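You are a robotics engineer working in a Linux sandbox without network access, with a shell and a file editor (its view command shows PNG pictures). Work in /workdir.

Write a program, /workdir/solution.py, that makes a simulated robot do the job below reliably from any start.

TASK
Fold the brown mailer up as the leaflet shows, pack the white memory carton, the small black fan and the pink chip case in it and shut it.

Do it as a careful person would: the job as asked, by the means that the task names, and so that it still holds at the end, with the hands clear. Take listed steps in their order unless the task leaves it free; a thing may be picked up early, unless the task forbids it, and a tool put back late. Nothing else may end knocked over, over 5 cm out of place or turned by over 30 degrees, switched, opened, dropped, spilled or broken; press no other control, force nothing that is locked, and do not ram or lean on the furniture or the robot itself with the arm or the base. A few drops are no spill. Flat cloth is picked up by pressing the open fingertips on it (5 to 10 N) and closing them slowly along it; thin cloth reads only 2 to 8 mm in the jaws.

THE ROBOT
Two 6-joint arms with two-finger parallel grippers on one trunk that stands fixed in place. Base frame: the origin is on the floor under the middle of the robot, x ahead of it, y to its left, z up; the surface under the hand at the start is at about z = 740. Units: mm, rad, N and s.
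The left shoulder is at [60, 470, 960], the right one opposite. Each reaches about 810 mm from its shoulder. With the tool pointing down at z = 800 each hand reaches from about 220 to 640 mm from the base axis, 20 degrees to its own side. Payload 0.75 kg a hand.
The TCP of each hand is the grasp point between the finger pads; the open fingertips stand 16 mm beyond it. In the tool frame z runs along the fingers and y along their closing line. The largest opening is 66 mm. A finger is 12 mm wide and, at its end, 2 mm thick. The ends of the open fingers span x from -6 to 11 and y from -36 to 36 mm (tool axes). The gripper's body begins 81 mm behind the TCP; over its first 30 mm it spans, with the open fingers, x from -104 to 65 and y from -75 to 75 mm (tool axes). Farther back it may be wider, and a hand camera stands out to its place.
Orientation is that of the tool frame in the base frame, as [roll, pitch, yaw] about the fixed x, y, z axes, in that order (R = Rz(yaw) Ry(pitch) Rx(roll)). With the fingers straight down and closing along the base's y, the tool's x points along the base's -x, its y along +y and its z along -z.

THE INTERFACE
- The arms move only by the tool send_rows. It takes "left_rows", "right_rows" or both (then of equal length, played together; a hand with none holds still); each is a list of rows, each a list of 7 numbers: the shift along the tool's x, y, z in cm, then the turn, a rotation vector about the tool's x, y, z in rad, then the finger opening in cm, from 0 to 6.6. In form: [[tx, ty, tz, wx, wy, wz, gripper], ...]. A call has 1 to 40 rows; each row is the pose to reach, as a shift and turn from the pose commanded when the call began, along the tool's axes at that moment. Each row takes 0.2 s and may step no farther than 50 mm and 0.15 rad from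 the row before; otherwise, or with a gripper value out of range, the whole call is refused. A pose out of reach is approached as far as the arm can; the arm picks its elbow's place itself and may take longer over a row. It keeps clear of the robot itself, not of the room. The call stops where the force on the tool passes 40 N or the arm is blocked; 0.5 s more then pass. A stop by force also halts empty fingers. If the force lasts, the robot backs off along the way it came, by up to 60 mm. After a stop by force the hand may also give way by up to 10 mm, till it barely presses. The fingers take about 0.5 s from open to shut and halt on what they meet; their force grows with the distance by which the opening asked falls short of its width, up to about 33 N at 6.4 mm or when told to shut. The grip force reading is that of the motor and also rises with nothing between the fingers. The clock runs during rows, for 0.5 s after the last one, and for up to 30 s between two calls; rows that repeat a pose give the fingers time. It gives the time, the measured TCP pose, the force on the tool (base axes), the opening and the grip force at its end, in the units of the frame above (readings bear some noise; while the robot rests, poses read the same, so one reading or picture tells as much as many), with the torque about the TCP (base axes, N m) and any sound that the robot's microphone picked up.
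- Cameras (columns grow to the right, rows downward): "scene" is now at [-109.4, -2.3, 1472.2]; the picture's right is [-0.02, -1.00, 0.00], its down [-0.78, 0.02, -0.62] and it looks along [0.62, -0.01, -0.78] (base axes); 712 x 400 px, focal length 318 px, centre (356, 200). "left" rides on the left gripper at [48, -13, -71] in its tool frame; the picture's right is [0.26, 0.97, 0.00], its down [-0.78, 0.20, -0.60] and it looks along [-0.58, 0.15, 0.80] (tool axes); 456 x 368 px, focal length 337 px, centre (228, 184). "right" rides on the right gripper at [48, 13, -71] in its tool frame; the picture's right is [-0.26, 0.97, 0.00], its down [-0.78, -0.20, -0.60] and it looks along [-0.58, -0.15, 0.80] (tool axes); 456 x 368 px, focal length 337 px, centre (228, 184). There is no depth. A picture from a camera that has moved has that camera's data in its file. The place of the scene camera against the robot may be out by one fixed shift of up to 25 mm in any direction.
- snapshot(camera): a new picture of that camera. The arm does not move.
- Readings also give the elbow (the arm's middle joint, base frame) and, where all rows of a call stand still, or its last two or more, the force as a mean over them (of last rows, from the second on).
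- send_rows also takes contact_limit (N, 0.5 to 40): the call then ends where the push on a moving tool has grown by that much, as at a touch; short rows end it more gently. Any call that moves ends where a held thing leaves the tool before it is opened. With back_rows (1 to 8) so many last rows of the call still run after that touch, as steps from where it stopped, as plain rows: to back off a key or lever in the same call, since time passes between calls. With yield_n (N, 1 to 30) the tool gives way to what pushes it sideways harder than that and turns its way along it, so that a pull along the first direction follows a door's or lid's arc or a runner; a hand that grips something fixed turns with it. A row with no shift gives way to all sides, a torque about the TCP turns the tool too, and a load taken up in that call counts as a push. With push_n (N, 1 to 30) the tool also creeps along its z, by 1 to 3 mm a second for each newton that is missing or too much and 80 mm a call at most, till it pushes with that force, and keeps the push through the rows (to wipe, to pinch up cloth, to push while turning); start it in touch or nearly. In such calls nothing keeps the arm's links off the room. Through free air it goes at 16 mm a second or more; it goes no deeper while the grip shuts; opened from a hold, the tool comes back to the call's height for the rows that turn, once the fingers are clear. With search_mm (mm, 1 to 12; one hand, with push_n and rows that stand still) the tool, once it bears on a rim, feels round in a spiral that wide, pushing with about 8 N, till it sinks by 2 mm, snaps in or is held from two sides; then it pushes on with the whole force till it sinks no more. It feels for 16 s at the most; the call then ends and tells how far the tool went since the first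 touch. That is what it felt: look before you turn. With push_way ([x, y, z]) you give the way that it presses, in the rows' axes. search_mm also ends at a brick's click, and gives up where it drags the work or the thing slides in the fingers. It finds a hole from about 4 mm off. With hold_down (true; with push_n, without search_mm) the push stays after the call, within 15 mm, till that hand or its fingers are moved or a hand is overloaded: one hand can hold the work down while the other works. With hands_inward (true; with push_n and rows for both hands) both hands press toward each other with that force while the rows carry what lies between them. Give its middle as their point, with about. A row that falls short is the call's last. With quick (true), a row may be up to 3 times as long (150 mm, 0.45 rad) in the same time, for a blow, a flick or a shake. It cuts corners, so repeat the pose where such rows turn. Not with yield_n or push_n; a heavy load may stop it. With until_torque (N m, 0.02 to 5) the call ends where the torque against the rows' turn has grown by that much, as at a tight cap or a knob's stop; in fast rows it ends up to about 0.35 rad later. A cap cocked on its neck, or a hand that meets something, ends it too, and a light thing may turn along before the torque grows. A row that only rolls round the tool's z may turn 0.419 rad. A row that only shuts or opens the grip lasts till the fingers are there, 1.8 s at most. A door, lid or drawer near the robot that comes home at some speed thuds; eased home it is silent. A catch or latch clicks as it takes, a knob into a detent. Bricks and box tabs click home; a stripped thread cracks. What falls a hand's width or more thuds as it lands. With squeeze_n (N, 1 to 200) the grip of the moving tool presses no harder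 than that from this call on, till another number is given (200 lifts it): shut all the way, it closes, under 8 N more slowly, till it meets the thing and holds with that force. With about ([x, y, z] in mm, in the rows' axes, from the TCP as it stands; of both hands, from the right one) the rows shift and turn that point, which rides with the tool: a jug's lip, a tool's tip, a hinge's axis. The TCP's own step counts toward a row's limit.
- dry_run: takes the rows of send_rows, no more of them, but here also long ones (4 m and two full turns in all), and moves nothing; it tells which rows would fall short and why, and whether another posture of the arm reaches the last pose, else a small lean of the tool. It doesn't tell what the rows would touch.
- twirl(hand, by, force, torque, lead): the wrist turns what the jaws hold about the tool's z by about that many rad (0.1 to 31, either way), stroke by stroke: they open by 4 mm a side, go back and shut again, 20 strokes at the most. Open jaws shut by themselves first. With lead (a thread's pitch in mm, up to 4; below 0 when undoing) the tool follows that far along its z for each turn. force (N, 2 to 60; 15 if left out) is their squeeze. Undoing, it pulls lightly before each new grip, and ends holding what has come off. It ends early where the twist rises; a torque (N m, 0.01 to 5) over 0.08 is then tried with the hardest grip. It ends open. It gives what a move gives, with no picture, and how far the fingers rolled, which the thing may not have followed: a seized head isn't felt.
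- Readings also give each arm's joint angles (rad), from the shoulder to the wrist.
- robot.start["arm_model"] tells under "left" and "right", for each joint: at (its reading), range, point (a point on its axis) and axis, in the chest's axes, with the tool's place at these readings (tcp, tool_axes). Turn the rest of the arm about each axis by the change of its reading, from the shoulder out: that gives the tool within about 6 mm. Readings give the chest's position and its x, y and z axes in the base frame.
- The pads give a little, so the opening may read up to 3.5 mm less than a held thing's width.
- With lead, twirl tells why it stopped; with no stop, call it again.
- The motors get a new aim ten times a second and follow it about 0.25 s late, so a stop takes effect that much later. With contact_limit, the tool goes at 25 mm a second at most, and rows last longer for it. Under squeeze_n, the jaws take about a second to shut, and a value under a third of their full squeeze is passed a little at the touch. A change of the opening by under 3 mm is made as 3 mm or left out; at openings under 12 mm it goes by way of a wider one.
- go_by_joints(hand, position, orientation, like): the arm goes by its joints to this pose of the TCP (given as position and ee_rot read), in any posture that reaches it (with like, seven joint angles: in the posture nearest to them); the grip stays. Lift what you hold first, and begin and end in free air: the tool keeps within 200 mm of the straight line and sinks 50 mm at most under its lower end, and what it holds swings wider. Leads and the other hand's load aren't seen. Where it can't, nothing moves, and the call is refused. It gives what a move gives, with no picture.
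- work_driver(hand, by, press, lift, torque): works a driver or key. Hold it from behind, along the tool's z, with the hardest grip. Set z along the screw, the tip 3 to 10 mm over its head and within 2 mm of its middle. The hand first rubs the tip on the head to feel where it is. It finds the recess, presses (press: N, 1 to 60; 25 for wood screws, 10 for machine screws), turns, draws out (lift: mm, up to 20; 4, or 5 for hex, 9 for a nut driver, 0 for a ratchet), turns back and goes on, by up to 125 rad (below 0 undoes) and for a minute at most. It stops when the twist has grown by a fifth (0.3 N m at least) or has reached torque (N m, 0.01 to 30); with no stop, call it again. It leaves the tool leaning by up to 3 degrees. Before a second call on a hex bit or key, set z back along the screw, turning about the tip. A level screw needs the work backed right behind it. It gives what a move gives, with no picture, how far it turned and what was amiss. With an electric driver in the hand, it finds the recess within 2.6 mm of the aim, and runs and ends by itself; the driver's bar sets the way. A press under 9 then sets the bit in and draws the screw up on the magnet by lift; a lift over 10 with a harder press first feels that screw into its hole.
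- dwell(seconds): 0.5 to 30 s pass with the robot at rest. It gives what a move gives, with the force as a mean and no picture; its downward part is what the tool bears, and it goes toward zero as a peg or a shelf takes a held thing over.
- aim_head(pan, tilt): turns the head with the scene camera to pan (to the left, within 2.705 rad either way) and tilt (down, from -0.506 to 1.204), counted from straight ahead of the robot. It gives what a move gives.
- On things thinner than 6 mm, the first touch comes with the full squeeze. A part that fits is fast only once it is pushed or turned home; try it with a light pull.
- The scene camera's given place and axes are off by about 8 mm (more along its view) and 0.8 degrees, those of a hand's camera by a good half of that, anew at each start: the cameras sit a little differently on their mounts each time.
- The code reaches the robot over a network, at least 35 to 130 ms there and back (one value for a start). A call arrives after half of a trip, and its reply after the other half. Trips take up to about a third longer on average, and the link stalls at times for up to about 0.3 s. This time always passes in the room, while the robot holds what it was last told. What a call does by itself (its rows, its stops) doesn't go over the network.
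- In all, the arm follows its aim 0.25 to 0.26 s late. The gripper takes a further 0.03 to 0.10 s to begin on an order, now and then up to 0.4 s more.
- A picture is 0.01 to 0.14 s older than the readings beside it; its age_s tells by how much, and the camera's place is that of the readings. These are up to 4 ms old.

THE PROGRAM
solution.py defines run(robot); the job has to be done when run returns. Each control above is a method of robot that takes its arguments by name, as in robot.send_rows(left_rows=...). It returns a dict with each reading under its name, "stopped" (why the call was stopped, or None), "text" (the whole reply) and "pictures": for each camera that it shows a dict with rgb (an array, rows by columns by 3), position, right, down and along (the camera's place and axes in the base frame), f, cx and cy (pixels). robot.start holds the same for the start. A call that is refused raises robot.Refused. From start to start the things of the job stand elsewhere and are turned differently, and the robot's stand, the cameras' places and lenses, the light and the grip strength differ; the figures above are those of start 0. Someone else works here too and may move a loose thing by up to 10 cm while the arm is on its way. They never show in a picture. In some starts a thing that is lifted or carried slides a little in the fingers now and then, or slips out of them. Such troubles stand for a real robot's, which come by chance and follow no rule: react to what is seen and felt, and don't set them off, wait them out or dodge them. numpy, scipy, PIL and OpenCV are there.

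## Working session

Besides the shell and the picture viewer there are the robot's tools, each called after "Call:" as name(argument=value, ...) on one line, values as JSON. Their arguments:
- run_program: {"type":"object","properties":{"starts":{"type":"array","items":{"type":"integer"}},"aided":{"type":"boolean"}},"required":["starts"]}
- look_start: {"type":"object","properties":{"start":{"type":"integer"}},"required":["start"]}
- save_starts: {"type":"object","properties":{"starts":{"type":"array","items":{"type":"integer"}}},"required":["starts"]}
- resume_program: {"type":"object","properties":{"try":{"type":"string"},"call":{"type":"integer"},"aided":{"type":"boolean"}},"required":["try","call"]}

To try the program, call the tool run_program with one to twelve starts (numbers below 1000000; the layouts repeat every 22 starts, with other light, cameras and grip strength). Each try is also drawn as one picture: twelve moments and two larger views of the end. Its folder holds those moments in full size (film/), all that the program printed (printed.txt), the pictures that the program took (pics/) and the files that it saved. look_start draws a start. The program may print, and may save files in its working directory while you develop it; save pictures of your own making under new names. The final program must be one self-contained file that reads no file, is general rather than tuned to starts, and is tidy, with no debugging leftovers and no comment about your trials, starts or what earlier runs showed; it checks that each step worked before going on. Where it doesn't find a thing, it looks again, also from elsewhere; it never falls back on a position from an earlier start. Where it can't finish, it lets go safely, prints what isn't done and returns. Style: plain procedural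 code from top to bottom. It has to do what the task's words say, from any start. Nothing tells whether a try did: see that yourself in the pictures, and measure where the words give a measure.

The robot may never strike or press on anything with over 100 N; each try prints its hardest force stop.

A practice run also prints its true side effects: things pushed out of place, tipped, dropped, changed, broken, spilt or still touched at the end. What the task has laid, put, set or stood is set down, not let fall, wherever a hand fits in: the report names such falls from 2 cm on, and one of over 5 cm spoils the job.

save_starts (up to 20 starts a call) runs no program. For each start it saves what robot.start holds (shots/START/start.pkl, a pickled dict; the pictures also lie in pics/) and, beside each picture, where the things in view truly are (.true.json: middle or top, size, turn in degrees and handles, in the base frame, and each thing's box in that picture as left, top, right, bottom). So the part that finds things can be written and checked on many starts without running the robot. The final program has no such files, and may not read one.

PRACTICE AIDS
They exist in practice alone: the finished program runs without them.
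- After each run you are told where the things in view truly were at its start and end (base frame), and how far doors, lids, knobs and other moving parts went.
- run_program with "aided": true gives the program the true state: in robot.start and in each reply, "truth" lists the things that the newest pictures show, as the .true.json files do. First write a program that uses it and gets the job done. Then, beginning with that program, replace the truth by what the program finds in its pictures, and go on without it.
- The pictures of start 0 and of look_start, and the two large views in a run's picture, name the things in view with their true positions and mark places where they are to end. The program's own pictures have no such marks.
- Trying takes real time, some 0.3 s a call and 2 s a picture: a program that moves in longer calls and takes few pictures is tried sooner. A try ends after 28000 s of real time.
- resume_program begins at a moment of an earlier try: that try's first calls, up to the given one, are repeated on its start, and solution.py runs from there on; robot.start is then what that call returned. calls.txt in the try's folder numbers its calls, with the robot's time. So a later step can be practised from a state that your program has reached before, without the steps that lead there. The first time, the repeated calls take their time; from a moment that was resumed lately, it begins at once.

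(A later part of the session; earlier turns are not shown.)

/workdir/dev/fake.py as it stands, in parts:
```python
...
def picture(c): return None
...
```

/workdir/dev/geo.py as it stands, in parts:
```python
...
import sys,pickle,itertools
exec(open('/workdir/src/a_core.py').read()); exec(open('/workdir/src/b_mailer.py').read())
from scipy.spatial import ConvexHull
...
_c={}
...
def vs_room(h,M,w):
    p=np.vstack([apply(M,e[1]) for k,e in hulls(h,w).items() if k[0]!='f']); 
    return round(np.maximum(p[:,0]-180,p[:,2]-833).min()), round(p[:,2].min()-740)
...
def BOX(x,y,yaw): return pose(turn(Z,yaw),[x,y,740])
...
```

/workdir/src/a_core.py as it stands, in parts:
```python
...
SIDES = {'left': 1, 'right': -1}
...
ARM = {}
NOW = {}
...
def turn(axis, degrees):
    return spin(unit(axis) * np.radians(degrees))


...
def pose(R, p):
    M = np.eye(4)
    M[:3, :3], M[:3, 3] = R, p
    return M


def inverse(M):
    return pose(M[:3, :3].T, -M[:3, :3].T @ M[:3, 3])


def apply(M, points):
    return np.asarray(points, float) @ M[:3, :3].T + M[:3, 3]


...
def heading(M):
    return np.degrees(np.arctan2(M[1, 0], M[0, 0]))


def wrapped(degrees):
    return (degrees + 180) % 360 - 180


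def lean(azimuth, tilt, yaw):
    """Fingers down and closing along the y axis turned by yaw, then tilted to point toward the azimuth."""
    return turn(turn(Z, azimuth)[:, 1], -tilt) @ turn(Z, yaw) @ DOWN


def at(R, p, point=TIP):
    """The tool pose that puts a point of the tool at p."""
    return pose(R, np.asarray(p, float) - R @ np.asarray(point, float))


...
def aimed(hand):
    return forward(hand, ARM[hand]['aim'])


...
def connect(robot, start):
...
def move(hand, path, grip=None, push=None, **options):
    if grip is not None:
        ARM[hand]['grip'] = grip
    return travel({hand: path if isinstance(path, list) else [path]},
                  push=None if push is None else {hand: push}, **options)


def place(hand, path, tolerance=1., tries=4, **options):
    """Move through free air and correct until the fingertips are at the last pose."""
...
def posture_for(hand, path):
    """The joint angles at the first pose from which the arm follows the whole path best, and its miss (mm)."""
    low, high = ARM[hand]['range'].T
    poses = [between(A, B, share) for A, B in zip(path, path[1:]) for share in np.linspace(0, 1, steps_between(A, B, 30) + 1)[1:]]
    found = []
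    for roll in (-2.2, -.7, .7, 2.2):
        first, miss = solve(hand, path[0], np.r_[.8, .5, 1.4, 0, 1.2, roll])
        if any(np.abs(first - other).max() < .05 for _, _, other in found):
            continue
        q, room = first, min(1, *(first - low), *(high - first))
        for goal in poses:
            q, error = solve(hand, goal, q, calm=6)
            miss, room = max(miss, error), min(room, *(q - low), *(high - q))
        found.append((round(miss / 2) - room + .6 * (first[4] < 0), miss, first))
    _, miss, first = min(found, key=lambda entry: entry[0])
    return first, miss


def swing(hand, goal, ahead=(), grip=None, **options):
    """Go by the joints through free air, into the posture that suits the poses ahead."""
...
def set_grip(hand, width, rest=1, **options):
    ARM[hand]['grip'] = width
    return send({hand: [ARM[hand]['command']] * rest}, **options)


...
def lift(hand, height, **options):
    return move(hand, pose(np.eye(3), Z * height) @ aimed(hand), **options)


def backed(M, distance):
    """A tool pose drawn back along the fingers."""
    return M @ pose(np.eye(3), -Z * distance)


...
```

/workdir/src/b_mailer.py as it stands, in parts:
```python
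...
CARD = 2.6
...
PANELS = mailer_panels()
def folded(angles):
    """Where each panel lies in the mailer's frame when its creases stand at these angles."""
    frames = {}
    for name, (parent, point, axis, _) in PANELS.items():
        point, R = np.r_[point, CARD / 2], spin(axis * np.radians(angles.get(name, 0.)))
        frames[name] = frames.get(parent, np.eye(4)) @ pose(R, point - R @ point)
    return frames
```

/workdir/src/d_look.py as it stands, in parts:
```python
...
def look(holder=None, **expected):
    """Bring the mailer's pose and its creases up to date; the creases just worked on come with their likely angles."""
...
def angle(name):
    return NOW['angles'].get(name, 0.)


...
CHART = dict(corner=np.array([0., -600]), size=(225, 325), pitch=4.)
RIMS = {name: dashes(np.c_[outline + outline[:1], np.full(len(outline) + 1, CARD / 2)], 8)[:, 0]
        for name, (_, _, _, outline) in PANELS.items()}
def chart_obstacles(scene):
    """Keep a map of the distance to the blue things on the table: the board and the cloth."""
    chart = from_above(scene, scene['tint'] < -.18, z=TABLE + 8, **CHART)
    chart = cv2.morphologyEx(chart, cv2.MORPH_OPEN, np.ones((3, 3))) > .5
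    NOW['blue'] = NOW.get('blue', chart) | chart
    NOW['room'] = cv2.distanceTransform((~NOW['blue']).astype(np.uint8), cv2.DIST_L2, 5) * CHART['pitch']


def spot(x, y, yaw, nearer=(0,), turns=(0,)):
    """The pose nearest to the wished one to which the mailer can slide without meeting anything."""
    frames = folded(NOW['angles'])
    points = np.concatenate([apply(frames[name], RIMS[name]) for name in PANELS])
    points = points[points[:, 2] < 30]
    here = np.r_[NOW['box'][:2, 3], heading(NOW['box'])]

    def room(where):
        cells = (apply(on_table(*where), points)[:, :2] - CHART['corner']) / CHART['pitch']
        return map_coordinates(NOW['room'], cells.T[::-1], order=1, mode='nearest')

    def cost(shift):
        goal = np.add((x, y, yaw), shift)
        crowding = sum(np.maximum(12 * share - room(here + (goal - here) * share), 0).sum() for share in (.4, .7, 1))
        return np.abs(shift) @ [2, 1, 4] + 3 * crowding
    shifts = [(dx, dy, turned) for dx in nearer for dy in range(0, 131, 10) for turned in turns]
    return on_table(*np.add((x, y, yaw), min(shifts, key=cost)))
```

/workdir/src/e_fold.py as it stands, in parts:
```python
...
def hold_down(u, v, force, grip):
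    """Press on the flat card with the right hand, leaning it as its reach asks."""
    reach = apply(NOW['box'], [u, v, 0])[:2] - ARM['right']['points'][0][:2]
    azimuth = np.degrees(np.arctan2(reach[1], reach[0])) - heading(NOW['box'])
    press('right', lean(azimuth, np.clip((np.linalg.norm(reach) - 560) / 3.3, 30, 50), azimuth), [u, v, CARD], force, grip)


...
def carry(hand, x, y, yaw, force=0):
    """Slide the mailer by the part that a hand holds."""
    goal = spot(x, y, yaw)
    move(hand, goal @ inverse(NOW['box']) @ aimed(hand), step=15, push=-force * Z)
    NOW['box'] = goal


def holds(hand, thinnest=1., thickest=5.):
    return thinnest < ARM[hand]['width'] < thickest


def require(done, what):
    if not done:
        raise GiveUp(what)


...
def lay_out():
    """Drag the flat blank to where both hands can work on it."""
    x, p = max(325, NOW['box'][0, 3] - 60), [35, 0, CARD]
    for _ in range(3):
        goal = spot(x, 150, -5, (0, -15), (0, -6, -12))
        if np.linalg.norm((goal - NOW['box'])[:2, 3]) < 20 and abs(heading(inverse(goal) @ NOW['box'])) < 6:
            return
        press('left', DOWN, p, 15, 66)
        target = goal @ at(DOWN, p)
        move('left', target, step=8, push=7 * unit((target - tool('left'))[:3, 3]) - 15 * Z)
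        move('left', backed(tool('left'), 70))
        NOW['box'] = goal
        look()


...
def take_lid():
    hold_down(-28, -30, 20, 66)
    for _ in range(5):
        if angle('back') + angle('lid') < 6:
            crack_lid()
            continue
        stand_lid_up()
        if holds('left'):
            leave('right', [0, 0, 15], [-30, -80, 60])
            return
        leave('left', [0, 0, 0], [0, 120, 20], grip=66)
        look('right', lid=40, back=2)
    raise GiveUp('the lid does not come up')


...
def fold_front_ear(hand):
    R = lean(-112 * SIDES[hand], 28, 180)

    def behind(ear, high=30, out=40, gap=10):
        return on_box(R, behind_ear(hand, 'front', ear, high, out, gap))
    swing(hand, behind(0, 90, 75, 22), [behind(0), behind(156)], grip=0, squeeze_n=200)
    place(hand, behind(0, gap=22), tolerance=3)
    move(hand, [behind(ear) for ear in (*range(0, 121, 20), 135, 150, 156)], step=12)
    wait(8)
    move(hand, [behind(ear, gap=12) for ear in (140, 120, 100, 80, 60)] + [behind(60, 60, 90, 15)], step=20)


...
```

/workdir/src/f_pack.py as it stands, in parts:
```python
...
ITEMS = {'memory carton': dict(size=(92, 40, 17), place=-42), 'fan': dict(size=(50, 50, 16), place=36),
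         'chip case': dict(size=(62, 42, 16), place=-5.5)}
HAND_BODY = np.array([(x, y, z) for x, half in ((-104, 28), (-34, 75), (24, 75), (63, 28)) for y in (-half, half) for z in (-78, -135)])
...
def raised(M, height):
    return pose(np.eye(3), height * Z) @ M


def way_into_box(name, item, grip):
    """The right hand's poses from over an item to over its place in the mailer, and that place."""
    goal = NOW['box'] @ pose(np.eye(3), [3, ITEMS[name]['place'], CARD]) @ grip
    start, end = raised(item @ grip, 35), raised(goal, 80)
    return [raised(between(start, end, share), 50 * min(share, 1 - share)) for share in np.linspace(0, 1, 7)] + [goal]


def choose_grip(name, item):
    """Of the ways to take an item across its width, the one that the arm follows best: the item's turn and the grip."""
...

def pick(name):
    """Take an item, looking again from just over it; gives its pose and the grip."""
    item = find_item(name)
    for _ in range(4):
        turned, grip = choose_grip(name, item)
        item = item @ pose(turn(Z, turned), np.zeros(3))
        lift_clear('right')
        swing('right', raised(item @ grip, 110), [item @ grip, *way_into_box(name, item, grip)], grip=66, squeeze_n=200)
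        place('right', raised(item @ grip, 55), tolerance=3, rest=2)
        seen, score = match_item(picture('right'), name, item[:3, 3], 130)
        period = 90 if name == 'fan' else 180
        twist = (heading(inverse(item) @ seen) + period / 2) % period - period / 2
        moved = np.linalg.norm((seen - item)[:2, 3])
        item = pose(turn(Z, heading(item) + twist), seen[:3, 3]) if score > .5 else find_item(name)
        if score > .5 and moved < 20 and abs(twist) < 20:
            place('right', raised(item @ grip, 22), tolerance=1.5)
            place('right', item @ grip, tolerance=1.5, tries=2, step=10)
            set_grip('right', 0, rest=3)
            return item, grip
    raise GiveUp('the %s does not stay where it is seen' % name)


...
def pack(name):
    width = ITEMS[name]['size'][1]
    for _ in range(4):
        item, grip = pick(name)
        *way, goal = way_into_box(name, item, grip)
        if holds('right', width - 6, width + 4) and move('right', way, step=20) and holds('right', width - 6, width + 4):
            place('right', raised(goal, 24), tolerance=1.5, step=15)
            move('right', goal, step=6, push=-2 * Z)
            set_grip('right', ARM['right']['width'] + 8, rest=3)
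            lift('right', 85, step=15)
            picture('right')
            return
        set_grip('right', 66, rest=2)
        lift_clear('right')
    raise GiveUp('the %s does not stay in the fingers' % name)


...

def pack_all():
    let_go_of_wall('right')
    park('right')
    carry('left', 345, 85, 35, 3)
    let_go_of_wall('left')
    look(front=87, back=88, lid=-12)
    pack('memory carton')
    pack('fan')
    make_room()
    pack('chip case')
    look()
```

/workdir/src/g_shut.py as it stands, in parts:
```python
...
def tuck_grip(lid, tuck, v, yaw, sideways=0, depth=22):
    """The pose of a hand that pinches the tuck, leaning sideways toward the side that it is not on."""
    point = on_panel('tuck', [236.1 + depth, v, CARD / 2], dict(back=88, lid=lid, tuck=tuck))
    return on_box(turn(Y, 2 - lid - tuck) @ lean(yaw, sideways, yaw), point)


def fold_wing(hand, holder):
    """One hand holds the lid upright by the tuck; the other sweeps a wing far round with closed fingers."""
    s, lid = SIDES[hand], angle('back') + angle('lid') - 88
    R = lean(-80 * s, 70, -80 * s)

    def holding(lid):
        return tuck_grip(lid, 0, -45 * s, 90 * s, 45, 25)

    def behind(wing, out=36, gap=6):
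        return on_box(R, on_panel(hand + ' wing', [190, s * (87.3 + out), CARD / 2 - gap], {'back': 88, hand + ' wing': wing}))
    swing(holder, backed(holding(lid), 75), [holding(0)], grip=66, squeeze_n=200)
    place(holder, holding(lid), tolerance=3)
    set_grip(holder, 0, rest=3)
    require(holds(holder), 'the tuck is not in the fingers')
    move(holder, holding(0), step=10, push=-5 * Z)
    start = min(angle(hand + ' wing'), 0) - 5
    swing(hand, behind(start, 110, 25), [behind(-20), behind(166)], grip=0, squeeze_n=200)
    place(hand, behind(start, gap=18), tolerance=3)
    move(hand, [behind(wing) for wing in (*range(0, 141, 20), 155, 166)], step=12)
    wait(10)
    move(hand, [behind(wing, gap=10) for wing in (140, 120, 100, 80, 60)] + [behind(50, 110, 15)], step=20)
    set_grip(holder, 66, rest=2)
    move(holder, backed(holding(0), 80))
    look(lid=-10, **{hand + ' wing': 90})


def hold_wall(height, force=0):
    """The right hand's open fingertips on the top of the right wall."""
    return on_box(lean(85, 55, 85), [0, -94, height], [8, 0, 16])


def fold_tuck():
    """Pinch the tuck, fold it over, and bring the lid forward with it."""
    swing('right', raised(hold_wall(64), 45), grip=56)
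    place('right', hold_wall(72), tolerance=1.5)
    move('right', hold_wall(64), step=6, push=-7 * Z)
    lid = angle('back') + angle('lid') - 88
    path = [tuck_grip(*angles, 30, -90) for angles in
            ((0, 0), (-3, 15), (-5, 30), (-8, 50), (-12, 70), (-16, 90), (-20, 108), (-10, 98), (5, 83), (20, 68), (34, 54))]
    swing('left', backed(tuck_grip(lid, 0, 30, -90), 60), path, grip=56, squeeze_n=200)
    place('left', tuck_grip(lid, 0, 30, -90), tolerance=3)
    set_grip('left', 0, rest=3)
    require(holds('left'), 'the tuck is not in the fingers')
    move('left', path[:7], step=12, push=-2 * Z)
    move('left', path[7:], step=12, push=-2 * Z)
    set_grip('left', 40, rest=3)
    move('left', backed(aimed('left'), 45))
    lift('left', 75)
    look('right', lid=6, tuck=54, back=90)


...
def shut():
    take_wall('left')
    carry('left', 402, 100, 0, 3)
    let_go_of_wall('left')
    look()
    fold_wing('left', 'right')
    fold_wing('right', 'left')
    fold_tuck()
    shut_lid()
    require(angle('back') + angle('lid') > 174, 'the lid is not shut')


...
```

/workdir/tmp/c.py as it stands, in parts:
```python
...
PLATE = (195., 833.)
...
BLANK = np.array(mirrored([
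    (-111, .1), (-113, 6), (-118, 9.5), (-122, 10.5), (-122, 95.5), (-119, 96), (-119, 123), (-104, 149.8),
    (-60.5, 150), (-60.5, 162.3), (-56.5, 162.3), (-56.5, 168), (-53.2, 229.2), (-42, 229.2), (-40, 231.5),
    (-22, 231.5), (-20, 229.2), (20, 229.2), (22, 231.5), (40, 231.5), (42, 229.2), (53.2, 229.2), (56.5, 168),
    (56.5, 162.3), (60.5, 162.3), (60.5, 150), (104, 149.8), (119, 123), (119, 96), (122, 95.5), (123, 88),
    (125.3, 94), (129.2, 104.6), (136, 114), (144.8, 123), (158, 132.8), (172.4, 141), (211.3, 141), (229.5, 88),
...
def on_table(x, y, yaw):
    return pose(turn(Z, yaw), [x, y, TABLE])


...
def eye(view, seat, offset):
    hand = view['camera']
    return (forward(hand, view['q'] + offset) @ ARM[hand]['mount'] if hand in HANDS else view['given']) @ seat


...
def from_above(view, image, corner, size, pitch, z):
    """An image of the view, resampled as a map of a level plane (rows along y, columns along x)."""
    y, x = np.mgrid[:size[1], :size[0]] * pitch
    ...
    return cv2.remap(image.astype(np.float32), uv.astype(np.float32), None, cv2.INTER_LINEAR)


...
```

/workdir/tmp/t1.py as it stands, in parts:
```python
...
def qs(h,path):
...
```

```bash
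cd /workdir && python3 - <<'EOF'
s=open('src/e_fold.py').read()
s=s.replace("    R = lean(-112 * SIDES[hand], 28, 180)\n","    R = lean(-85, 28, -115) if hand == 'left' else lean(110, 33, 185)\n")
open('src/e_fold.py','w').write(s)
s=open('src/d_look.py').read()
s=s.replace("np.maximum(12 * share","np.maximum(9 * share"); open('src/d_look.py','w').write(s)
s=open('src/g_shut.py').read()
s=s.replace("""    swing('right', raised(hold_wall(64), 45), grip=56)
    place('right', hold_wall(72), tolerance=1.5)
    move('right', hold_wall(64), step=6, push=-7 * Z)
    lid = angle('back') + angle('lid') - 88
    path = [tuck_grip(*angles, 30, -90) for angles in
            ((0, 0), (-3, 15), (-5, 30), (-8, 50), (-12, 70), (-16, 90), (-20, 108), (-10, 98), (5, 83), (20, 68), (34, 54))]
    swing('left', backed(tuck_grip(lid, 0, 30, -90), 60), path, grip=56, squeeze_n=200)
    place('left', tuck_grip(lid, 0, 30, -90), tolerance=3)
    set_grip('left', 0, rest=3)
    require(holds('left'), 'the tuck is not in the fingers')
    move('left', path[:7], step=12, push=-2 * Z)
    move('left', path[7:], step=12, push=-2 * Z)
""","""    def path(*stages):
        return [tuck_grip(lid, tuck, 30, -90) for lid, tuck in stages]
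    standing = path((angle('back') + angle('lid') - 88, 0))[0]
    swing('left', backed(standing, 60), [standing, *path((0, 0), (-8, 50), (-20, 108))], grip=56, squeeze_n=200)
    place('left', standing, tolerance=3)
    set_grip('left', 0, rest=3)
    require(holds('left'), 'the tuck is not in the fingers')
    move('left', path((0, 0)), step=10)
    carry('left', 402, 100, 0)
    look('left', lid=0)
    swing('right', raised(hold_wall(64), 45), grip=56)
    place('right', hold_wall(72), tolerance=1.5)
    move('right', hold_wall(64), step=6, push=-7 * Z)
    move('left', path((0, 0), (-3, 15), (-5, 30), (-8, 50), (-12, 70), (-16, 90), (-20, 108)), step=12, push=-2 * Z)
    move('left', path((-10, 98), (5, 83), (20, 68), (34, 54)), step=12, push=-2 * Z)
""").replace("carry('left', 402, 100, 0, 3)","carry('left', 360, 85, -5, 3)").replace("def hold_wall(height, force=0)","def hold_wall(height)")
open('src/g_shut.py','w').write(s)
EOF
python3 dev/fake.py -f 6; (python3 dev/fake.py 0 1 2 3 4 5 7 8 9 10 > tmp/f1.txt & python3 dev/fake.py 11 12 13 14 15 16 17 18 19 > tmp/f2.txt; wait); grep -hv '^  ' tmp/f1.txt tmp/f2.txt; grep -h '^  ' tmp/f1.txt tmp/f2.txt | awk '{k=$1" "$2" "$3; n[k]++; v[k]=v[k]" "$4} END{for(k in n) print k,n[k],v[k]}' | sort | cut -c1-170
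```

```text
GIVEUP a place is out of reach of the left hand ['shut', 'fold_tuck', 'swing']
6 t 603 [(325,150,-5),(385,160,-15),(415,150,-24),(395,130,-22),(345,100,0),(365,105,-5),(345,85,35),(360,85,-5)]
    press<hold_down<take_lid right plate 14
    stand_lid_up<take_lid<take_lid left limit q2
    take_front<fold_walls<do_job left jump 0.58 q5 0.25
    fold_back_ear<fold_side<fold_sides right table 27
    fold_back_ear<fold_side<fold_sides left table 29
    pack<pack_all<do_job right base (3, 'f+')
    pack<pack_all<do_job right limit q2
    set_grip<pack<pack_all right limit q2
GIVEUP a place is out of reach of the right hand ['pack_all', 'pack', 'pick', 'swing']
0 t 443 [(325,180,-5),(385,190,-15),(415,180,-24),(395,180,-22),(345,100,0),(365,105,-5),(345,85,35)]
GIVEUP a place is out of reach of the left hand ['shut', 'fold_tuck', 'swing']
1 t 606 [(325,150,-5),(385,160,-15),(415,150,-24),(395,130,-22),(345,100,0),(365,105,-5),(345,85,35),(360,85,-5)]
GIVEUP a place is out of reach of the left hand ['shut', 'fold_tuck', 'swing']
2 t 608 [(325,150,-5),(385,160,-15),(415,150,-24),(395,130,-22),(345,100,0),(365,105,-5),(345,85,35),(360,85,-5)]
GIVEUP a place is out of reach of the left hand ['fold_walls', 'take_lid', 'take_lid', 'crack_lid', 'move', 'travel', 'travel']
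3 t 49 [(347,150,-5)]
GIVEUP a place is out of reach of the left hand ['fold_walls', 'take_lid', 'take_lid', 'crack_lid', 'move', 'travel', 'travel']
4 t 48 [(345,150,-5)]
GIVEUP a place is out of reach of the left hand ['shut', 'fold_tuck', 'swing']
5 t 606 [(325,150,-5),(385,160,-15),(415,150,-24),(395,130,-22),(345,100,0),(365,105,-5),(345,85,35),(360,85,-5)]
GIVEUP a place is out of reach of the left hand ['shut', 'fold_tuck', 'swing']
7 t 608 [(325,150,-5),(385,160,-15),(415,150,-24),(395,130,-22),(345,100,0),(365,105,-5),(345,85,35),(360,85,-5)]
GIVEUP a place is out of reach of the right hand ['pack_all', 'pack', 'pick', 'swing']
8 t 482 [(325,150,-5),(385,160,-15),(415,150,-24),(395,130,-22),(345,100,0),(365,105,-5),(345,85,35)]
9 t 645 [(325,210,-5),(385,220,-15),(415,210,-24),(395,210,-22),(345,120,0),(365,115,-5),(345,95,35),(360,115,-5),(402,130,0)]
GIVEUP a place is out of reach of the left hand ['shut', 'fold_tuck', 'swing']
10 t 602 [(325,150,-5),(385,160,-15),(415,150,-24),(395,130,-22),(345,100,0),(365,105,-5),(345,85,35),(360,85,-5)]
GIVEUP a place is out of reach of the left hand ['shut', 'fold_tuck', 'swing']
11 t 604 [(325,150,-5),(385,160,-15),(415,150,-24),(395,130,-22),(345,100,0),(365,105,-5),(345,85,35),(360,85,-5)]
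GIVEUP a place is out of reach of the left hand ['fold_walls', 'take_lid', 'take_lid', 'crack_lid', 'move', 'travel', 'travel']
12 t 47 [(310,150,-17)]
GIVEUP a place is out of reach of the left hand ['shut', 'fold_tuck', 'swing']
13 t 605 [(325,160,-5),(385,160,-15),(415,150,-24),(395,140,-22),(345,100,0),(365,105,-5),(345,85,35),(360,85,-5)]
GIVEUP a place is out of reach of the left hand ['fold_walls', 'take_lid', 'take_lid', 'crack_lid', 'move', 'travel', 'travel']
14 t 49 [(340,150,-5)]
GIVEUP a place is out of reach of the left hand ['shut', 'fold_tuck', 'swing']
15 t 603 [(325,150,-5),(385,160,-15),(415,150,-24),(395,130,-22),(345,100,0),(365,105,-5),(345,85,35),(360,85,-5)]
GIVEUP a place is out of reach of the left hand ['fold_walls', 'take_lid', 'take_lid', 'crack_lid', 'move', 'travel', 'travel']
16 t 68 [(325,150,-11)]
GIVEUP a place is out of reach of the left hand ['shut', 'fold_tuck', 'swing']
17 t 606 [(325,150,-5),(385,160,-15),(415,150,-24),(395,130,-22),(345,100,0),(365,105,-5),(345,85,35),(360,85,-5)]
GIVEUP a place is out of reach of the left hand ['fold_walls', 'take_lid', 'take_lid', 'crack_lid', 'move', 'travel', 'travel']
18 t 50 [(349,180,-5)]
GIVEUP a place is out of reach of the left hand ['fold_walls', 'take_lid', 'take_lid', 'stand_lid_up', 'place', 'move', 'travel', 'travel']
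19 t 72 [(310,150,-11)]
crease_front<fold_walls<do_job right plate 2  10 0
crease_front<fold_walls<do_job right table 1  22
fold_back_ear<fold_side<fold_sides left table 12  29 29 29 29 29 29 29 29 29 29 29 29
fold_back_ear<fold_side<fold_sides right limit 1  q6
fold_back_ear<fold_side<fold_sides right table 12  24 27 27 27 27 27 19 27 27 27 27 27
pack<pack_all<do_job right limit 10  q2 q2 q6 q2 q2 q2 q2 q2 q2 q2
pack<pack_all<do_job right plate 1  7
pick<pack<pack_all right limit 1  q6
press<hold_down<crease_front right plate 2  13 10
press<hold_down<crease_front right table 2  26 12
press<hold_down<raise_back right table 2  24 11
press<hold_down<take_lid right plate 15  14 14 14 14 14 14 10 14 14 -1 14 14 12 14 0
press<hold_down<take_lid right table 1  22
set_grip<pack<pack_all right limit 10  q2 q2 q2 q2 q2 q2 q2 q2 q2 q2
set_grip<pack<pack_all right plate 1  7
set_grip<pick<pack right limit 1  q6
stand_lid_up<take_lid<take_lid left limit 9  q2 q2 q2 q2 q2 q2 q2 q2 q2
swing<pick<pack right limit 1  q6
swing<stand_lid_up<take_lid left limit 1  q2
take_front<fold_walls<do_job left jump 12  0.66 0.58 0.58 0.58 0.58 0.58 0.47 0.58 0.58 0.58 0.58 0.58
take_lid<take_lid<fold_walls right plate 1  7
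```

```bash
cd /workdir && cat > tmp/t6.py <<'EOF'
__name__="x"; exec(open("/workdir/tmp/t1.py").read())
class R0:
    def snapshot(s,camera): return S
ims=[]
for n in range(20):
    S=pickle.load(open(f'/workdir/shots/{n}/start.pkl','rb')); NOW.clear(); connect(R0(),S); v=picture('scene'); chart_obstacles(v)
    b=from_above(v,v['bright'],[150,50],(50,40),5,740).mean(0); edge=150+5*np.argmax(b>.7)
    im=from_above(v,v['rgb'],z=748,**CHART).astype(np.uint8)[...,::-1].copy(); im[NOW['blue']]//=2
    cv2.polylines(im,[((apply(BOX(330,170,-3),np.c_[BLANK,0*BLANK[:,0]])[:,:2]-CHART['corner'])/4).astype(np.int32)],True,(0,0,255)); cv2.line(im,(int(edge/4),100),(int(edge/4),300),(0,255,0)); ims.append(im[90:290,30:190]); print(edge,end=' ')
cv2.imwrite('tmp/a.png',np.vstack([np.hstack(ims[i:i+7]+[ims[0]*0]*(7-len(ims[i:i+7]))) for i in (0,7,14)]))
EOF
python3 tmp/t6.py
```

```text
240 245 240 240 245 245 245 245 245 245 245 240 240 245 280 245 245 245 245 245 
```

View /workdir/tmp/a.png

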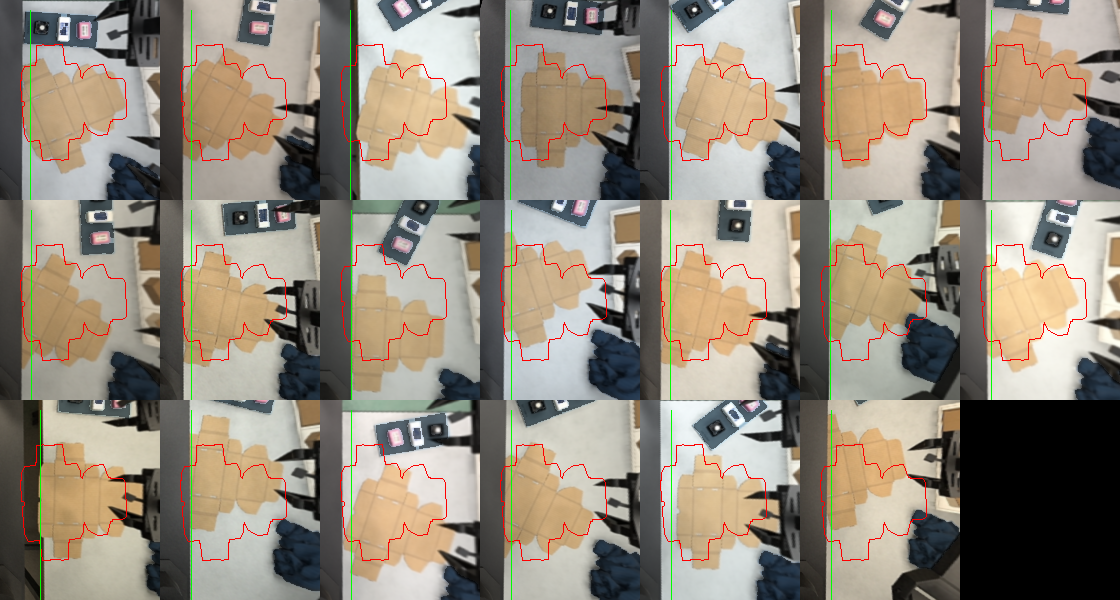

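```bash
cd /workdir && python3 - <<'EOF'
s=open('src/d_look.py').read()
s=s[:s.index("def spot(")]+'''def spot(x, y, yaw, shifts=SIDEWAYS, strain=lambda box: 0):
    """The pose nearest to the wished one to which the mailer can slide without meeting anything."""
    frames = folded(NOW['angles'])
    points = np.concatenate([apply(frames[name], RIMS[name]) for name in PANELS])
    points = points[points[:, 2] < 30]
    here = np.r_[NOW['box'][:2, 3], heading(NOW['box'])]

    def room(where):
        cells = (apply(on_table(*where), points)[:, :2] - CHART['corner']) / CHART['pitch']
        return map_coordinates(NOW['room'], cells.T[::-1], order=1, mode='nearest')

    def cost(shift):
        goal = np.add((x, y, yaw), shift)
        crowding = sum(np.maximum(9 * share - room(here + (goal - here) * share), 0).sum() for share in (.4, .7, 1))
        return np.abs(shift) @ [2, 1, 4] + 3 * crowding + strain(on_table(*goal))
    return on_table(*np.add((x, y, yaw), min(shifts, key=cost)))
'''
s=s.replace("RIMS = {","SIDEWAYS = [(0, shift, 0) for shift in range(0, 131, 10)]\nRIMS = {")
open('src/d_look.py','w').write(s)
s=open('src/e_fold.py').read()
s=s.replace("""    x, p = max(325, NOW['box'][0, 3] - 60), [35, 0, CARD]
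    for _ in range(3):
        goal = spot(x, 150, -5, (0, -15), (0, -6, -12))
        if np.linalg.norm((goal - NOW['box'])[:2, 3]) < 20 and abs(heading(inverse(goal) @ NOW['box'])) < 6:
            return
""","""    def strain(box):
        wrist = apply(box, [282, 142, 225])
        return 10 * max(0, np.linalg.norm(wrist - ARM['left']['points'][1]) - 584)
    shifts = [(dx, dy, turned) for dx in (0, -10, -20, -30) for dy in range(-50, 101, 10) for turned in (5, 0, -5, -10)]
    p = [35, 0, CARD]
    for _ in range(4):
        goal = spot(330, 170, -3, shifts, strain)
        if np.linalg.norm((goal - NOW['box'])[:2, 3]) < 20 and abs(heading(inverse(goal) @ NOW['box'])) < 6 and strain(NOW['box']) < 80:
            return
""").replace("hold_down(-28, -30, 20, 66)","hold_down(-8, -30, 20, 66)")
open('src/e_fold.py','w').write(s)
s=open('src/g_shut.py').read()
s=s.replace("""    swing('left', backed(standing, 60), [standing, *path((0, 0), (-8, 50), (-20, 108))], grip=56, squeeze_n=200)
""","""    later = [on_table(402, 100, 0) @ inverse(NOW['box']) @ M for M in path((0, 0), (-8, 50), (-20, 108))]
    swing('left', backed(standing, 60), [standing, *later], grip=56, squeeze_n=200)
""")
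open('src/g_shut.py','w').write(s)
s=open('src/a_core.py').read()
s=s.replace("""        found.append((round(miss / 2) - room + .6 * (first[4] < 0), miss, first))
""","""        miss += 50 * max(0, .12 - room)
        found.append((round(miss / 2) - room + .6 * (first[4] < 0), miss, first))
""")
open('src/a_core.py','w').write(s)
s=open('dev/fake.py').read()
s=s.replace("class R0:","""def choose_grip(name,item,_c=choose_grip):
    t,g=_c(name,item); M=item@pose(turn(Z,t),np.zeros(3)); q,m=posture_for('right',[M@g,*way_into_box(name,M,g)]); POSES.append((name[0],round(np.degrees(np.arccos(-g[2,2]))),round(m))); return t,g
class R0:""")
open('dev/fake.py','w').write(s)
EOF
cat > dev/fakeall.sh <<'EOF'
cd /workdir; (python3 dev/fake.py $1 0 1 2 3 4 5 6 7 8 9 > tmp/f1.txt & python3 dev/fake.py $1 10 11 12 13 14 15 16 17 18 19 > tmp/f2.txt; wait); grep -hv '^  ' tmp/f1.txt tmp/f2.txt | sed "s/'//g;s/(385,160,-15),//;s/(415,150,-24),//;s/(395,130,-22),//;s/(345,100,0),//;s/(365,105,-5),//;s/(345,85,35),//;s/,(360,85,-5)//;s/,(402,100,0)//"; grep -h '^  ' tmp/f1.txt tmp/f2.txt | tr -d "(,'" | awk '{j=4; while(j<NF && $j !~ /^-?[0-9q]/) j++; k=$1; for(i=2;i<j;i++) k=k" "$i; n[k]++; if(n[k]<8) v[k]=v[k]" "$j} END{for(k in n) print k,n[k]":",v[k]}' | sort | cut -c1-170
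EOF
bash dev/fakeall.sh
```

```text
GIVEUP a place is out of reach of the right hand [pack_all, pack, pick, swing]
0 t 422 [(330,180,-3),(385,190,-15),(415,180,-24),(395,180,-22),(m,8,0),(f,15,42)]
GIVEUP a place is out of reach of the left hand [shut, fold_tuck, swing]
1 t 607 [(330,180,-3),(m,8,0),(f,22,0),(c,15,0)]
GIVEUP a place is out of reach of the left hand [shut, fold_tuck, swing]
2 t 608 [(330,180,-3),(m,8,0),(f,22,0),(c,15,0)]
GIVEUP a place is out of reach of the left hand [shut, fold_tuck, swing]
3 t 606 [(330,180,-3),(m,8,0),(f,22,0),(c,8,4)]
GIVEUP a place is out of reach of the left hand [shut, fold_tuck, swing]
4 t 607 [(330,180,-3),(m,8,0),(f,22,0),(c,15,0)]
GIVEUP a place is out of reach of the left hand [shut, fold_tuck, swing]
5 t 607 [(330,180,-3),(m,8,10),(f,22,0),(c,15,0)]
GIVEUP a place is out of reach of the left hand [shut, fold_tuck, swing]
6 t 605 [(330,180,-3),(m,8,0),(f,22,0),(c,15,0)]
GIVEUP a place is out of reach of the left hand [shut, fold_tuck, swing]
7 t 608 [(330,180,-3),(m,8,0),(f,22,0),(c,15,0)]
GIVEUP a place is out of reach of the right hand [pack_all, pack, pick, swing]
8 t 483 [(330,180,-3),(m,8,0),(f,22,0),(c,15,39)]
9 t 647 [(330,210,-3),(385,220,-15),(415,210,-24),(395,210,-22),(345,120,0),(365,115,-5),(345,95,35),(m,15,0),(f,22,1),(c,15,0),(360,115,-5),(402,130,0)]
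GIVEUP a place is out of reach of the left hand [shut, fold_tuck, swing]
10 t 604 [(330,180,-3),(m,8,0),(f,22,0),(c,15,0)]
GIVEUP a place is out of reach of the left hand [shut, fold_tuck, swing]
11 t 603 [(330,180,-3),(m,8,0),(f,22,0),(c,15,0)]
GIVEUP a place is out of reach of the left hand [shut, fold_tuck, swing]
12 t 605 [(310,120,-3),(m,8,0),(f,22,0),(c,15,0)]
GIVEUP a place is out of reach of the left hand [shut, fold_tuck, swing]
13 t 605 [(330,180,-3),(395,140,-22),(m,8,0),(f,22,0),(c,15,0)]
GIVEUP a place is out of reach of the right hand [pack_all, pack, pick, swing]
14 t 481 [(330,180,-3),(m,8,0),(f,22,0),(c,8,6)]
GIVEUP a place is out of reach of the left hand [shut, fold_tuck, swing]
15 t 604 [(320,160,-3),(m,8,0),(f,22,0),(c,15,0)]
GIVEUP a place is out of reach of the right hand [pack_all, pack, pick, place, move, travel, travel]
16 t 405 [(330,220,-3),(385,230,-15),(415,220,-24),(395,220,-22),(345,110,0),(345,105,35),(m,8,6)]
GIVEUP a place is out of reach of the left hand [shut, fold_tuck, swing]
17 t 608 [(330,180,-3),(m,8,0),(f,22,0),(c,15,0)]
GIVEUP a place is out of reach of the left hand [shut, fold_tuck, swing]
18 t 610 [(330,180,-3),(385,170,-15),(415,160,-24),(395,140,-22),(m,8,0),(f,22,0),(c,8,4)]
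GIVEUP a place is out of reach of the left hand [shut, fold_tuck, swing]
19 t 608 [(310,120,-3),(415,170,-24),(m,8,0),(f,22,0),(c,15,0)]
crease_front<fold_walls<do_job right plate 3:  10 0 -2
crease_front<fold_walls<do_job right table 2:  22 17
fold_back_ear<fold_side<fold_sides left table 20:  29 29 29 29 29 29 29
fold_back_ear<fold_side<fold_sides right table 20:  23 27 27 27 27 27 27
fold_front_ear<fold_side<fold_sides right limit 1:  q2
pack<pack_all<do_job right limit 1:  q6
pack<pack_all<do_job right plate 18:  7 7 7 7 7 7 7
pick<pack<pack_all right limit 1:  q6
press<hold_down<crease_front right plate 3:  13 10 9
press<hold_down<crease_front right table 3:  26 12 7
press<hold_down<raise_back right table 3:  24 11 6
press<hold_down<take_lid right table 2:  18 13
raise_back<fold_walls<do_job right table 1:  26
set_grip<pack<pack_all right plate 18:  7 7 7 7 7 7 7
set_grip<pick<pack right limit 1:  q6
swing<pick<pack right limit 1:  q6
swing<pick<pack right miss 1:  4
take_front<fold_walls<do_job left jump 20:  0.66 0.58 0.58 0.58 0.58 0.58 0.58
take_lid<take_lid<fold_walls right table 1:  28
```

```bash
cd /workdir && cat > tmp/t7.py <<'EOF'
__name__="x"; exec(open("/workdir/tmp/t1.py").read())
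NOW['box']=np.eye(4)
for B in ((402,100,0),(402,125,0),(395,115,0),(402,115,5),(402,140,0)):
    NOW['box']=BOX(*B); P=[tuck_grip(l,t,30,-90) for l,t in ((0, 0), (-3, 15), (-5, 30), (-8, 50), (-12, 70), (-16, 90), (-20, 108),(-10, 98), (5, 83), (20, 68), (34, 54))]
    print(B,[round(posture_for('left',P[:k])[1]) for k in (1,4,7,11)],qs('left',P),min(vs_room('left',M,0)[0] for M in P))
NOW['box']=BOX(345,85,35)
for name,it in (('fan',(285,-136,-82)),('chip case',(606,-161,-100)),('chip case',(587,-223,-90)),('memory carton',(499,-107,80)),('fan',(583,-122,84)),('memory carton',(486,-197,32))):
    item=pose(turn(Z,it[2]),[*it[:2],748]); print(name,it)
    for turned in range(0,360,90 if name=='fan' else 180):
        o=[]
        for tilt in (8,15,22,28):
            g=at(lean(0,tilt,180),[0,0,4]); T=item@pose(turn(Z,turned),np.zeros(3))
            o.append('%d/%d/%d/%d'%(posture_for('right',[T@g])[1],posture_for('right',[T@g,raised(T@g,110)])[1],posture_for('right',[T@g,*way_into_box(name,T,g)])[1],min(30,vs_room('right',T@g,66)[0])))
        print('  ',round(wrapped(it[2]+turned)),*o)
EOF
python3 tmp/t7.py
```

```text
(402, 100, 0) [0, 0, 1, 1] miss 0 q5 0.78..1.61 q4 -2.0..0.0 q6 -0.9..1.1 step 0.18 mg 0.52 52
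(402, 125, 0) [0, 0, 1, 1] miss 0 q5 0.74..1.56 q4 -2.0..0.0 q6 -0.9..1.1 step 0.19 mg 0.60 52
(395, 115, 0) [0, 0, 1, 1] miss 0 q5 0.77..1.56 q4 -2.0..0.0 q6 -0.9..1.1 step 0.19 mg 0.60 52
(402, 115, 5) [0, 0, 0, 0] miss 0 q5 0.84..1.55 q4 -1.9..0.0 q6 -0.8..1.1 step 0.17 mg 0.60 52
(402, 140, 0) [0, 0, 1, 1] miss 0 q5 0.72..1.53 q4 -2.1..0.0 q6 -0.9..1.2 step 0.20 mg 0.64 52
fan (285, -136, -82)
   -82 0/0/156/23 0/0/4/22 0/0/0/20 0/0/0/18
   8 0/0/156/1 0/0/4/-14 0/0/0/-30 0/0/0/-40
   98 0/0/156/30 0/0/41/30 0/0/46/30 0/0/52/30
   -172 0/0/160/30 0/0/41/30 0/0/46/30 0/0/52/30
chip case (606, -161, -100)
   -100 110/110/150/30 124/124/129/30 139/139/139/30 90/90/90/30
   80 65/83/66/30 2/2/39/30 0/0/44/30 0/0/50/30
chip case (587, -223, -90)
   -90 5/5/5/30 49/92/64/30 158/158/192/30 74/74/164/30
   90 0/0/36/30 0/0/39/30 0/0/44/30 0/0/50/30
memory carton (499, -107, 80)
   80 0/0/33/30 0/0/36/30 0/0/41/30 0/0/48/30
   -100 3/3/4/30 151/151/180/30 68/76/152/30 105/105/214/30
fan (583, -122, 84)
   84 57/97/156/30 3/3/41/30 0/0/46/30 0/0/52/30
   174 116/116/160/30 131/131/131/30 125/125/158/30 154/154/166/30
   -96 111/111/156/30 114/114/153/30 140/140/159/30 133/133/150/30
   -6 43/61/156/30 0/0/4/30 0/0/0/30 0/0/0/30
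memory carton (486, -197, 32)
   32 9/9/9/30 9/9/9/30 8/9/8/30 7/8/7/30
   -148 0/0/33/30 0/0/36/30 2/2/41/30 51/102/284/30
```

```bash
cd /workdir && python3 - <<'EOF'
s=open('src/f_pack.py').read()
a=s.index("def way_into_box"); b=s.index("def pick(name)")
s=s[:a]+'''def way_into_box(name, grip):
    """The right hand's poses from beside the mailer to an item's place in it."""
    place = ITEMS[name]['place']
    return [NOW['box'] @ pose(np.eye(3), p) @ grip for p in ([-10, -220, 84], [3, place, 84], [3, place, CARD])]


def choose_grip(name, item):
    """Of the ways to take an item across its width, the one that the arm follows best: the item's turn and the grip."""
    def strain(path):
        body = apply(path[-1], HAND_BODY)
        crowding = np.minimum(PLATE[0] - body[:, 0], PLATE[1] + 15 - body[:, 2]).max()
        return posture_for('right', path)[1] + max(0, crowding) / 2
    length, width, _ = ITEMS[name]['size']
    choices = []
    for tilt in (8, 13, 18, 23):
        grip = at(lean(0, tilt, 180), [0, 0, 3.5 + tilt / 12])
        setting_down = strain(way_into_box(name, grip))
        for turned in range(0, 360, 90 if length == width else 180):
            taking = item @ pose(turn(Z, turned), np.zeros(3)) @ grip
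            detour = abs(heading(inverse(NOW['box']) @ item @ pose(turn(Z, turned), np.zeros(3))))
            choices.append((setting_down + strain([raised(taking, 80), taking]) + tilt / 20 + detour / 200, turned, grip))
    return min(choices, key=lambda choice: choice[0])[1:]


'''+s[b:]
s=s.replace("""        swing('right', raised(item @ grip, 110), [item @ grip, *way_into_box(name, item, grip)], grip=66, squeeze_n=200)
""","""        swing('right', raised(item @ grip, 80), [item @ grip], grip=66, squeeze_n=200)
""")
s=s.replace("""        *way, goal = way_into_box(name, item, grip)
        if holds('right', width - 6, width + 4) and move('right', way, step=20) and holds('right', width - 6, width + 4):
""","""        beside, over, goal = way_into_box(name, grip)
        if holds('right', width - 6, width + 4):
            lift('right', 70, step=15)
        if holds('right', width - 6, width + 4):
            swing('right', beside, [over, goal])
        if holds('right', width - 6, width + 4):
            move('right', over, step=20)
        if holds('right', width - 6, width + 4):
""").replace("carry('left', 345, 85, 35, 3)","carry('left', 355, 70, 35, 3)").replace("def pack_all():\n","def pack_all():\n")
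open('src/f_pack.py','w').write(s)
s=open('src/g_shut.py').read()
s=s.replace("""    set_grip(holder, 66, rest=2)
    move(holder, backed(holding(0), 80))
    look(lid=-10, **{hand + ' wing': 90})
""","""    look(holder, lid=0, **{hand + ' wing': 90})
""")
a=s.index("    standing = path("); b=s.index("    require(holds('left'), 'the tuck")
s=s[:a]+"""    set_grip('left', 50, rest=2)
    place('left', path((-5, 0)), tolerance=3, step=20)
    set_grip('left', 0, rest=3)
"""+s[b:]
s=s.replace("""    fold_wing('left', 'right')
""","""    fold_wing('left', 'right')
    set_grip('right', 66, rest=2)
    move('right', backed(aimed('right'), 80))
    look(lid=-10)
""")
open('src/g_shut.py','w').write(s)
s=open('dev/fake.py').read()
s=s.replace("q,m=posture_for('right',[M@g,*way_into_box(name,M,g)])","m=posture_for('right',[raised(M@g,80),M@g])[1]+posture_for('right',way_into_box(name,g))[1]")
open('dev/fake.py','w').write(s)
EOF
sed -i 's/(345,85,35)/(355,70,35)/' dev/fakeall.sh; time bash dev/fakeall.sh -f
```

```text
0 t 659 [(330,180,-3),(385,190,-15),(415,180,-24),(395,180,-22),(m,23,2),(f,18,3),(c,23,2)]
1 t 661 [(330,180,-3),(m,23,2),(f,18,3),(c,23,2)]
2 t 697 [(330,180,-3),(m,23,2),(f,18,3),(c,23,2)]
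3 t 690 [(330,180,-3),(m,23,2),(f,18,4),(c,23,2)]
4 t 690 [(330,180,-3),(m,23,2),(f,18,3),(c,23,3)]
5 t 681 [(330,180,-3),(m,18,3),(f,18,3),(c,23,2)]
6 t 694 [(330,180,-3),(m,23,2),(f,18,3),(c,23,2)]
7 t 664 [(330,180,-3),(m,23,2),(f,18,3),(c,23,2)]
8 t 684 [(330,180,-3),(m,23,2),(f,18,3),(c,23,2)]
GIVEUP a place is out of reach of the right hand [pack_all, make_room, place, move, travel, travel]
9 t 471 [(330,210,-3),(385,220,-15),(415,210,-24),(395,210,-22),(345,120,0),(365,115,-5),(355,100,35),(m,23,0),(f,23,3)]
10 t 704 [(330,180,-3),(m,23,2),(f,18,3),(c,23,2)]
11 t 659 [(330,180,-3),(m,23,2),(f,18,3),(c,23,2)]
12 t 691 [(310,120,-3),(m,23,2),(f,18,4),(c,23,2)]
13 t 660 [(330,180,-3),(395,140,-22),(m,23,2),(f,18,3),(c,23,2)]
14 t 691 [(330,180,-3),(m,23,2),(f,18,4),(c,23,2)]
15 t 705 [(320,160,-3),(m,23,2),(f,18,4),(c,23,2)]
GIVEUP a place is out of reach of the right hand [pack_all, pack, swing]
16 t 449 [(330,220,-3),(385,230,-15),(415,220,-24),(395,220,-22),(345,110,0),(355,110,35),(m,18,0),(f,23,33)]
17 t 697 [(330,180,-3),(m,23,2),(f,18,4),(c,23,2)]
18 t 697 [(330,180,-3),(385,170,-15),(415,160,-24),(395,140,-22),(m,23,2),(f,18,3),(c,23,2)]
19 t 696 [(310,120,-3),(415,170,-24),(m,23,2),(f,18,4),(c,23,2)]
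crease_front<fold_walls<do_job right plate 3:  10 0 -2
crease_front<fold_walls<do_job right table 2:  22 17
fold_back_ear<fold_side<fold_sides left table 20:  29 29 29 29 29 29 29
fold_back_ear<fold_side<fold_sides right table 20:  23 27 27 27 27 27 27
fold_front_ear<fold_side<fold_sides right limit 1:  q2
make_room<pack_all<do_job right limit 1:  q2
make_room<pack_all<do_job right miss 1:  7
pack<pack_all<do_job right base 20:  3 3 3 3 3 3 3
pack<pack_all<do_job right plate 2:  12 12
pack<pack_all<do_job right right wing 1:  0
pick<pack<pack_all right plate 1:  9
press<hold_down<crease_front right plate 3:  13 10 9
press<hold_down<crease_front right table 3:  26 12 7
press<hold_down<raise_back right table 3:  24 11 6
press<hold_down<take_lid right table 2:  18 13
raise_back<fold_walls<do_job right table 1:  26
set_grip<pack<pack_all right plate 1:  12
set_grip<pick<pack right plate 1:  9
swing<fold_tuck<shut right right wing 18:  2 2 2 2 2 2 2
take_front<fold_walls<do_job left jump 20:  0.66 0.58 0.58 0.58 0.58 0.58 0.58
take_lid<take_lid<fold_walls right table 1:  28
real	2m46.487s
user	5m30.022s
sys	0m0.272s
```

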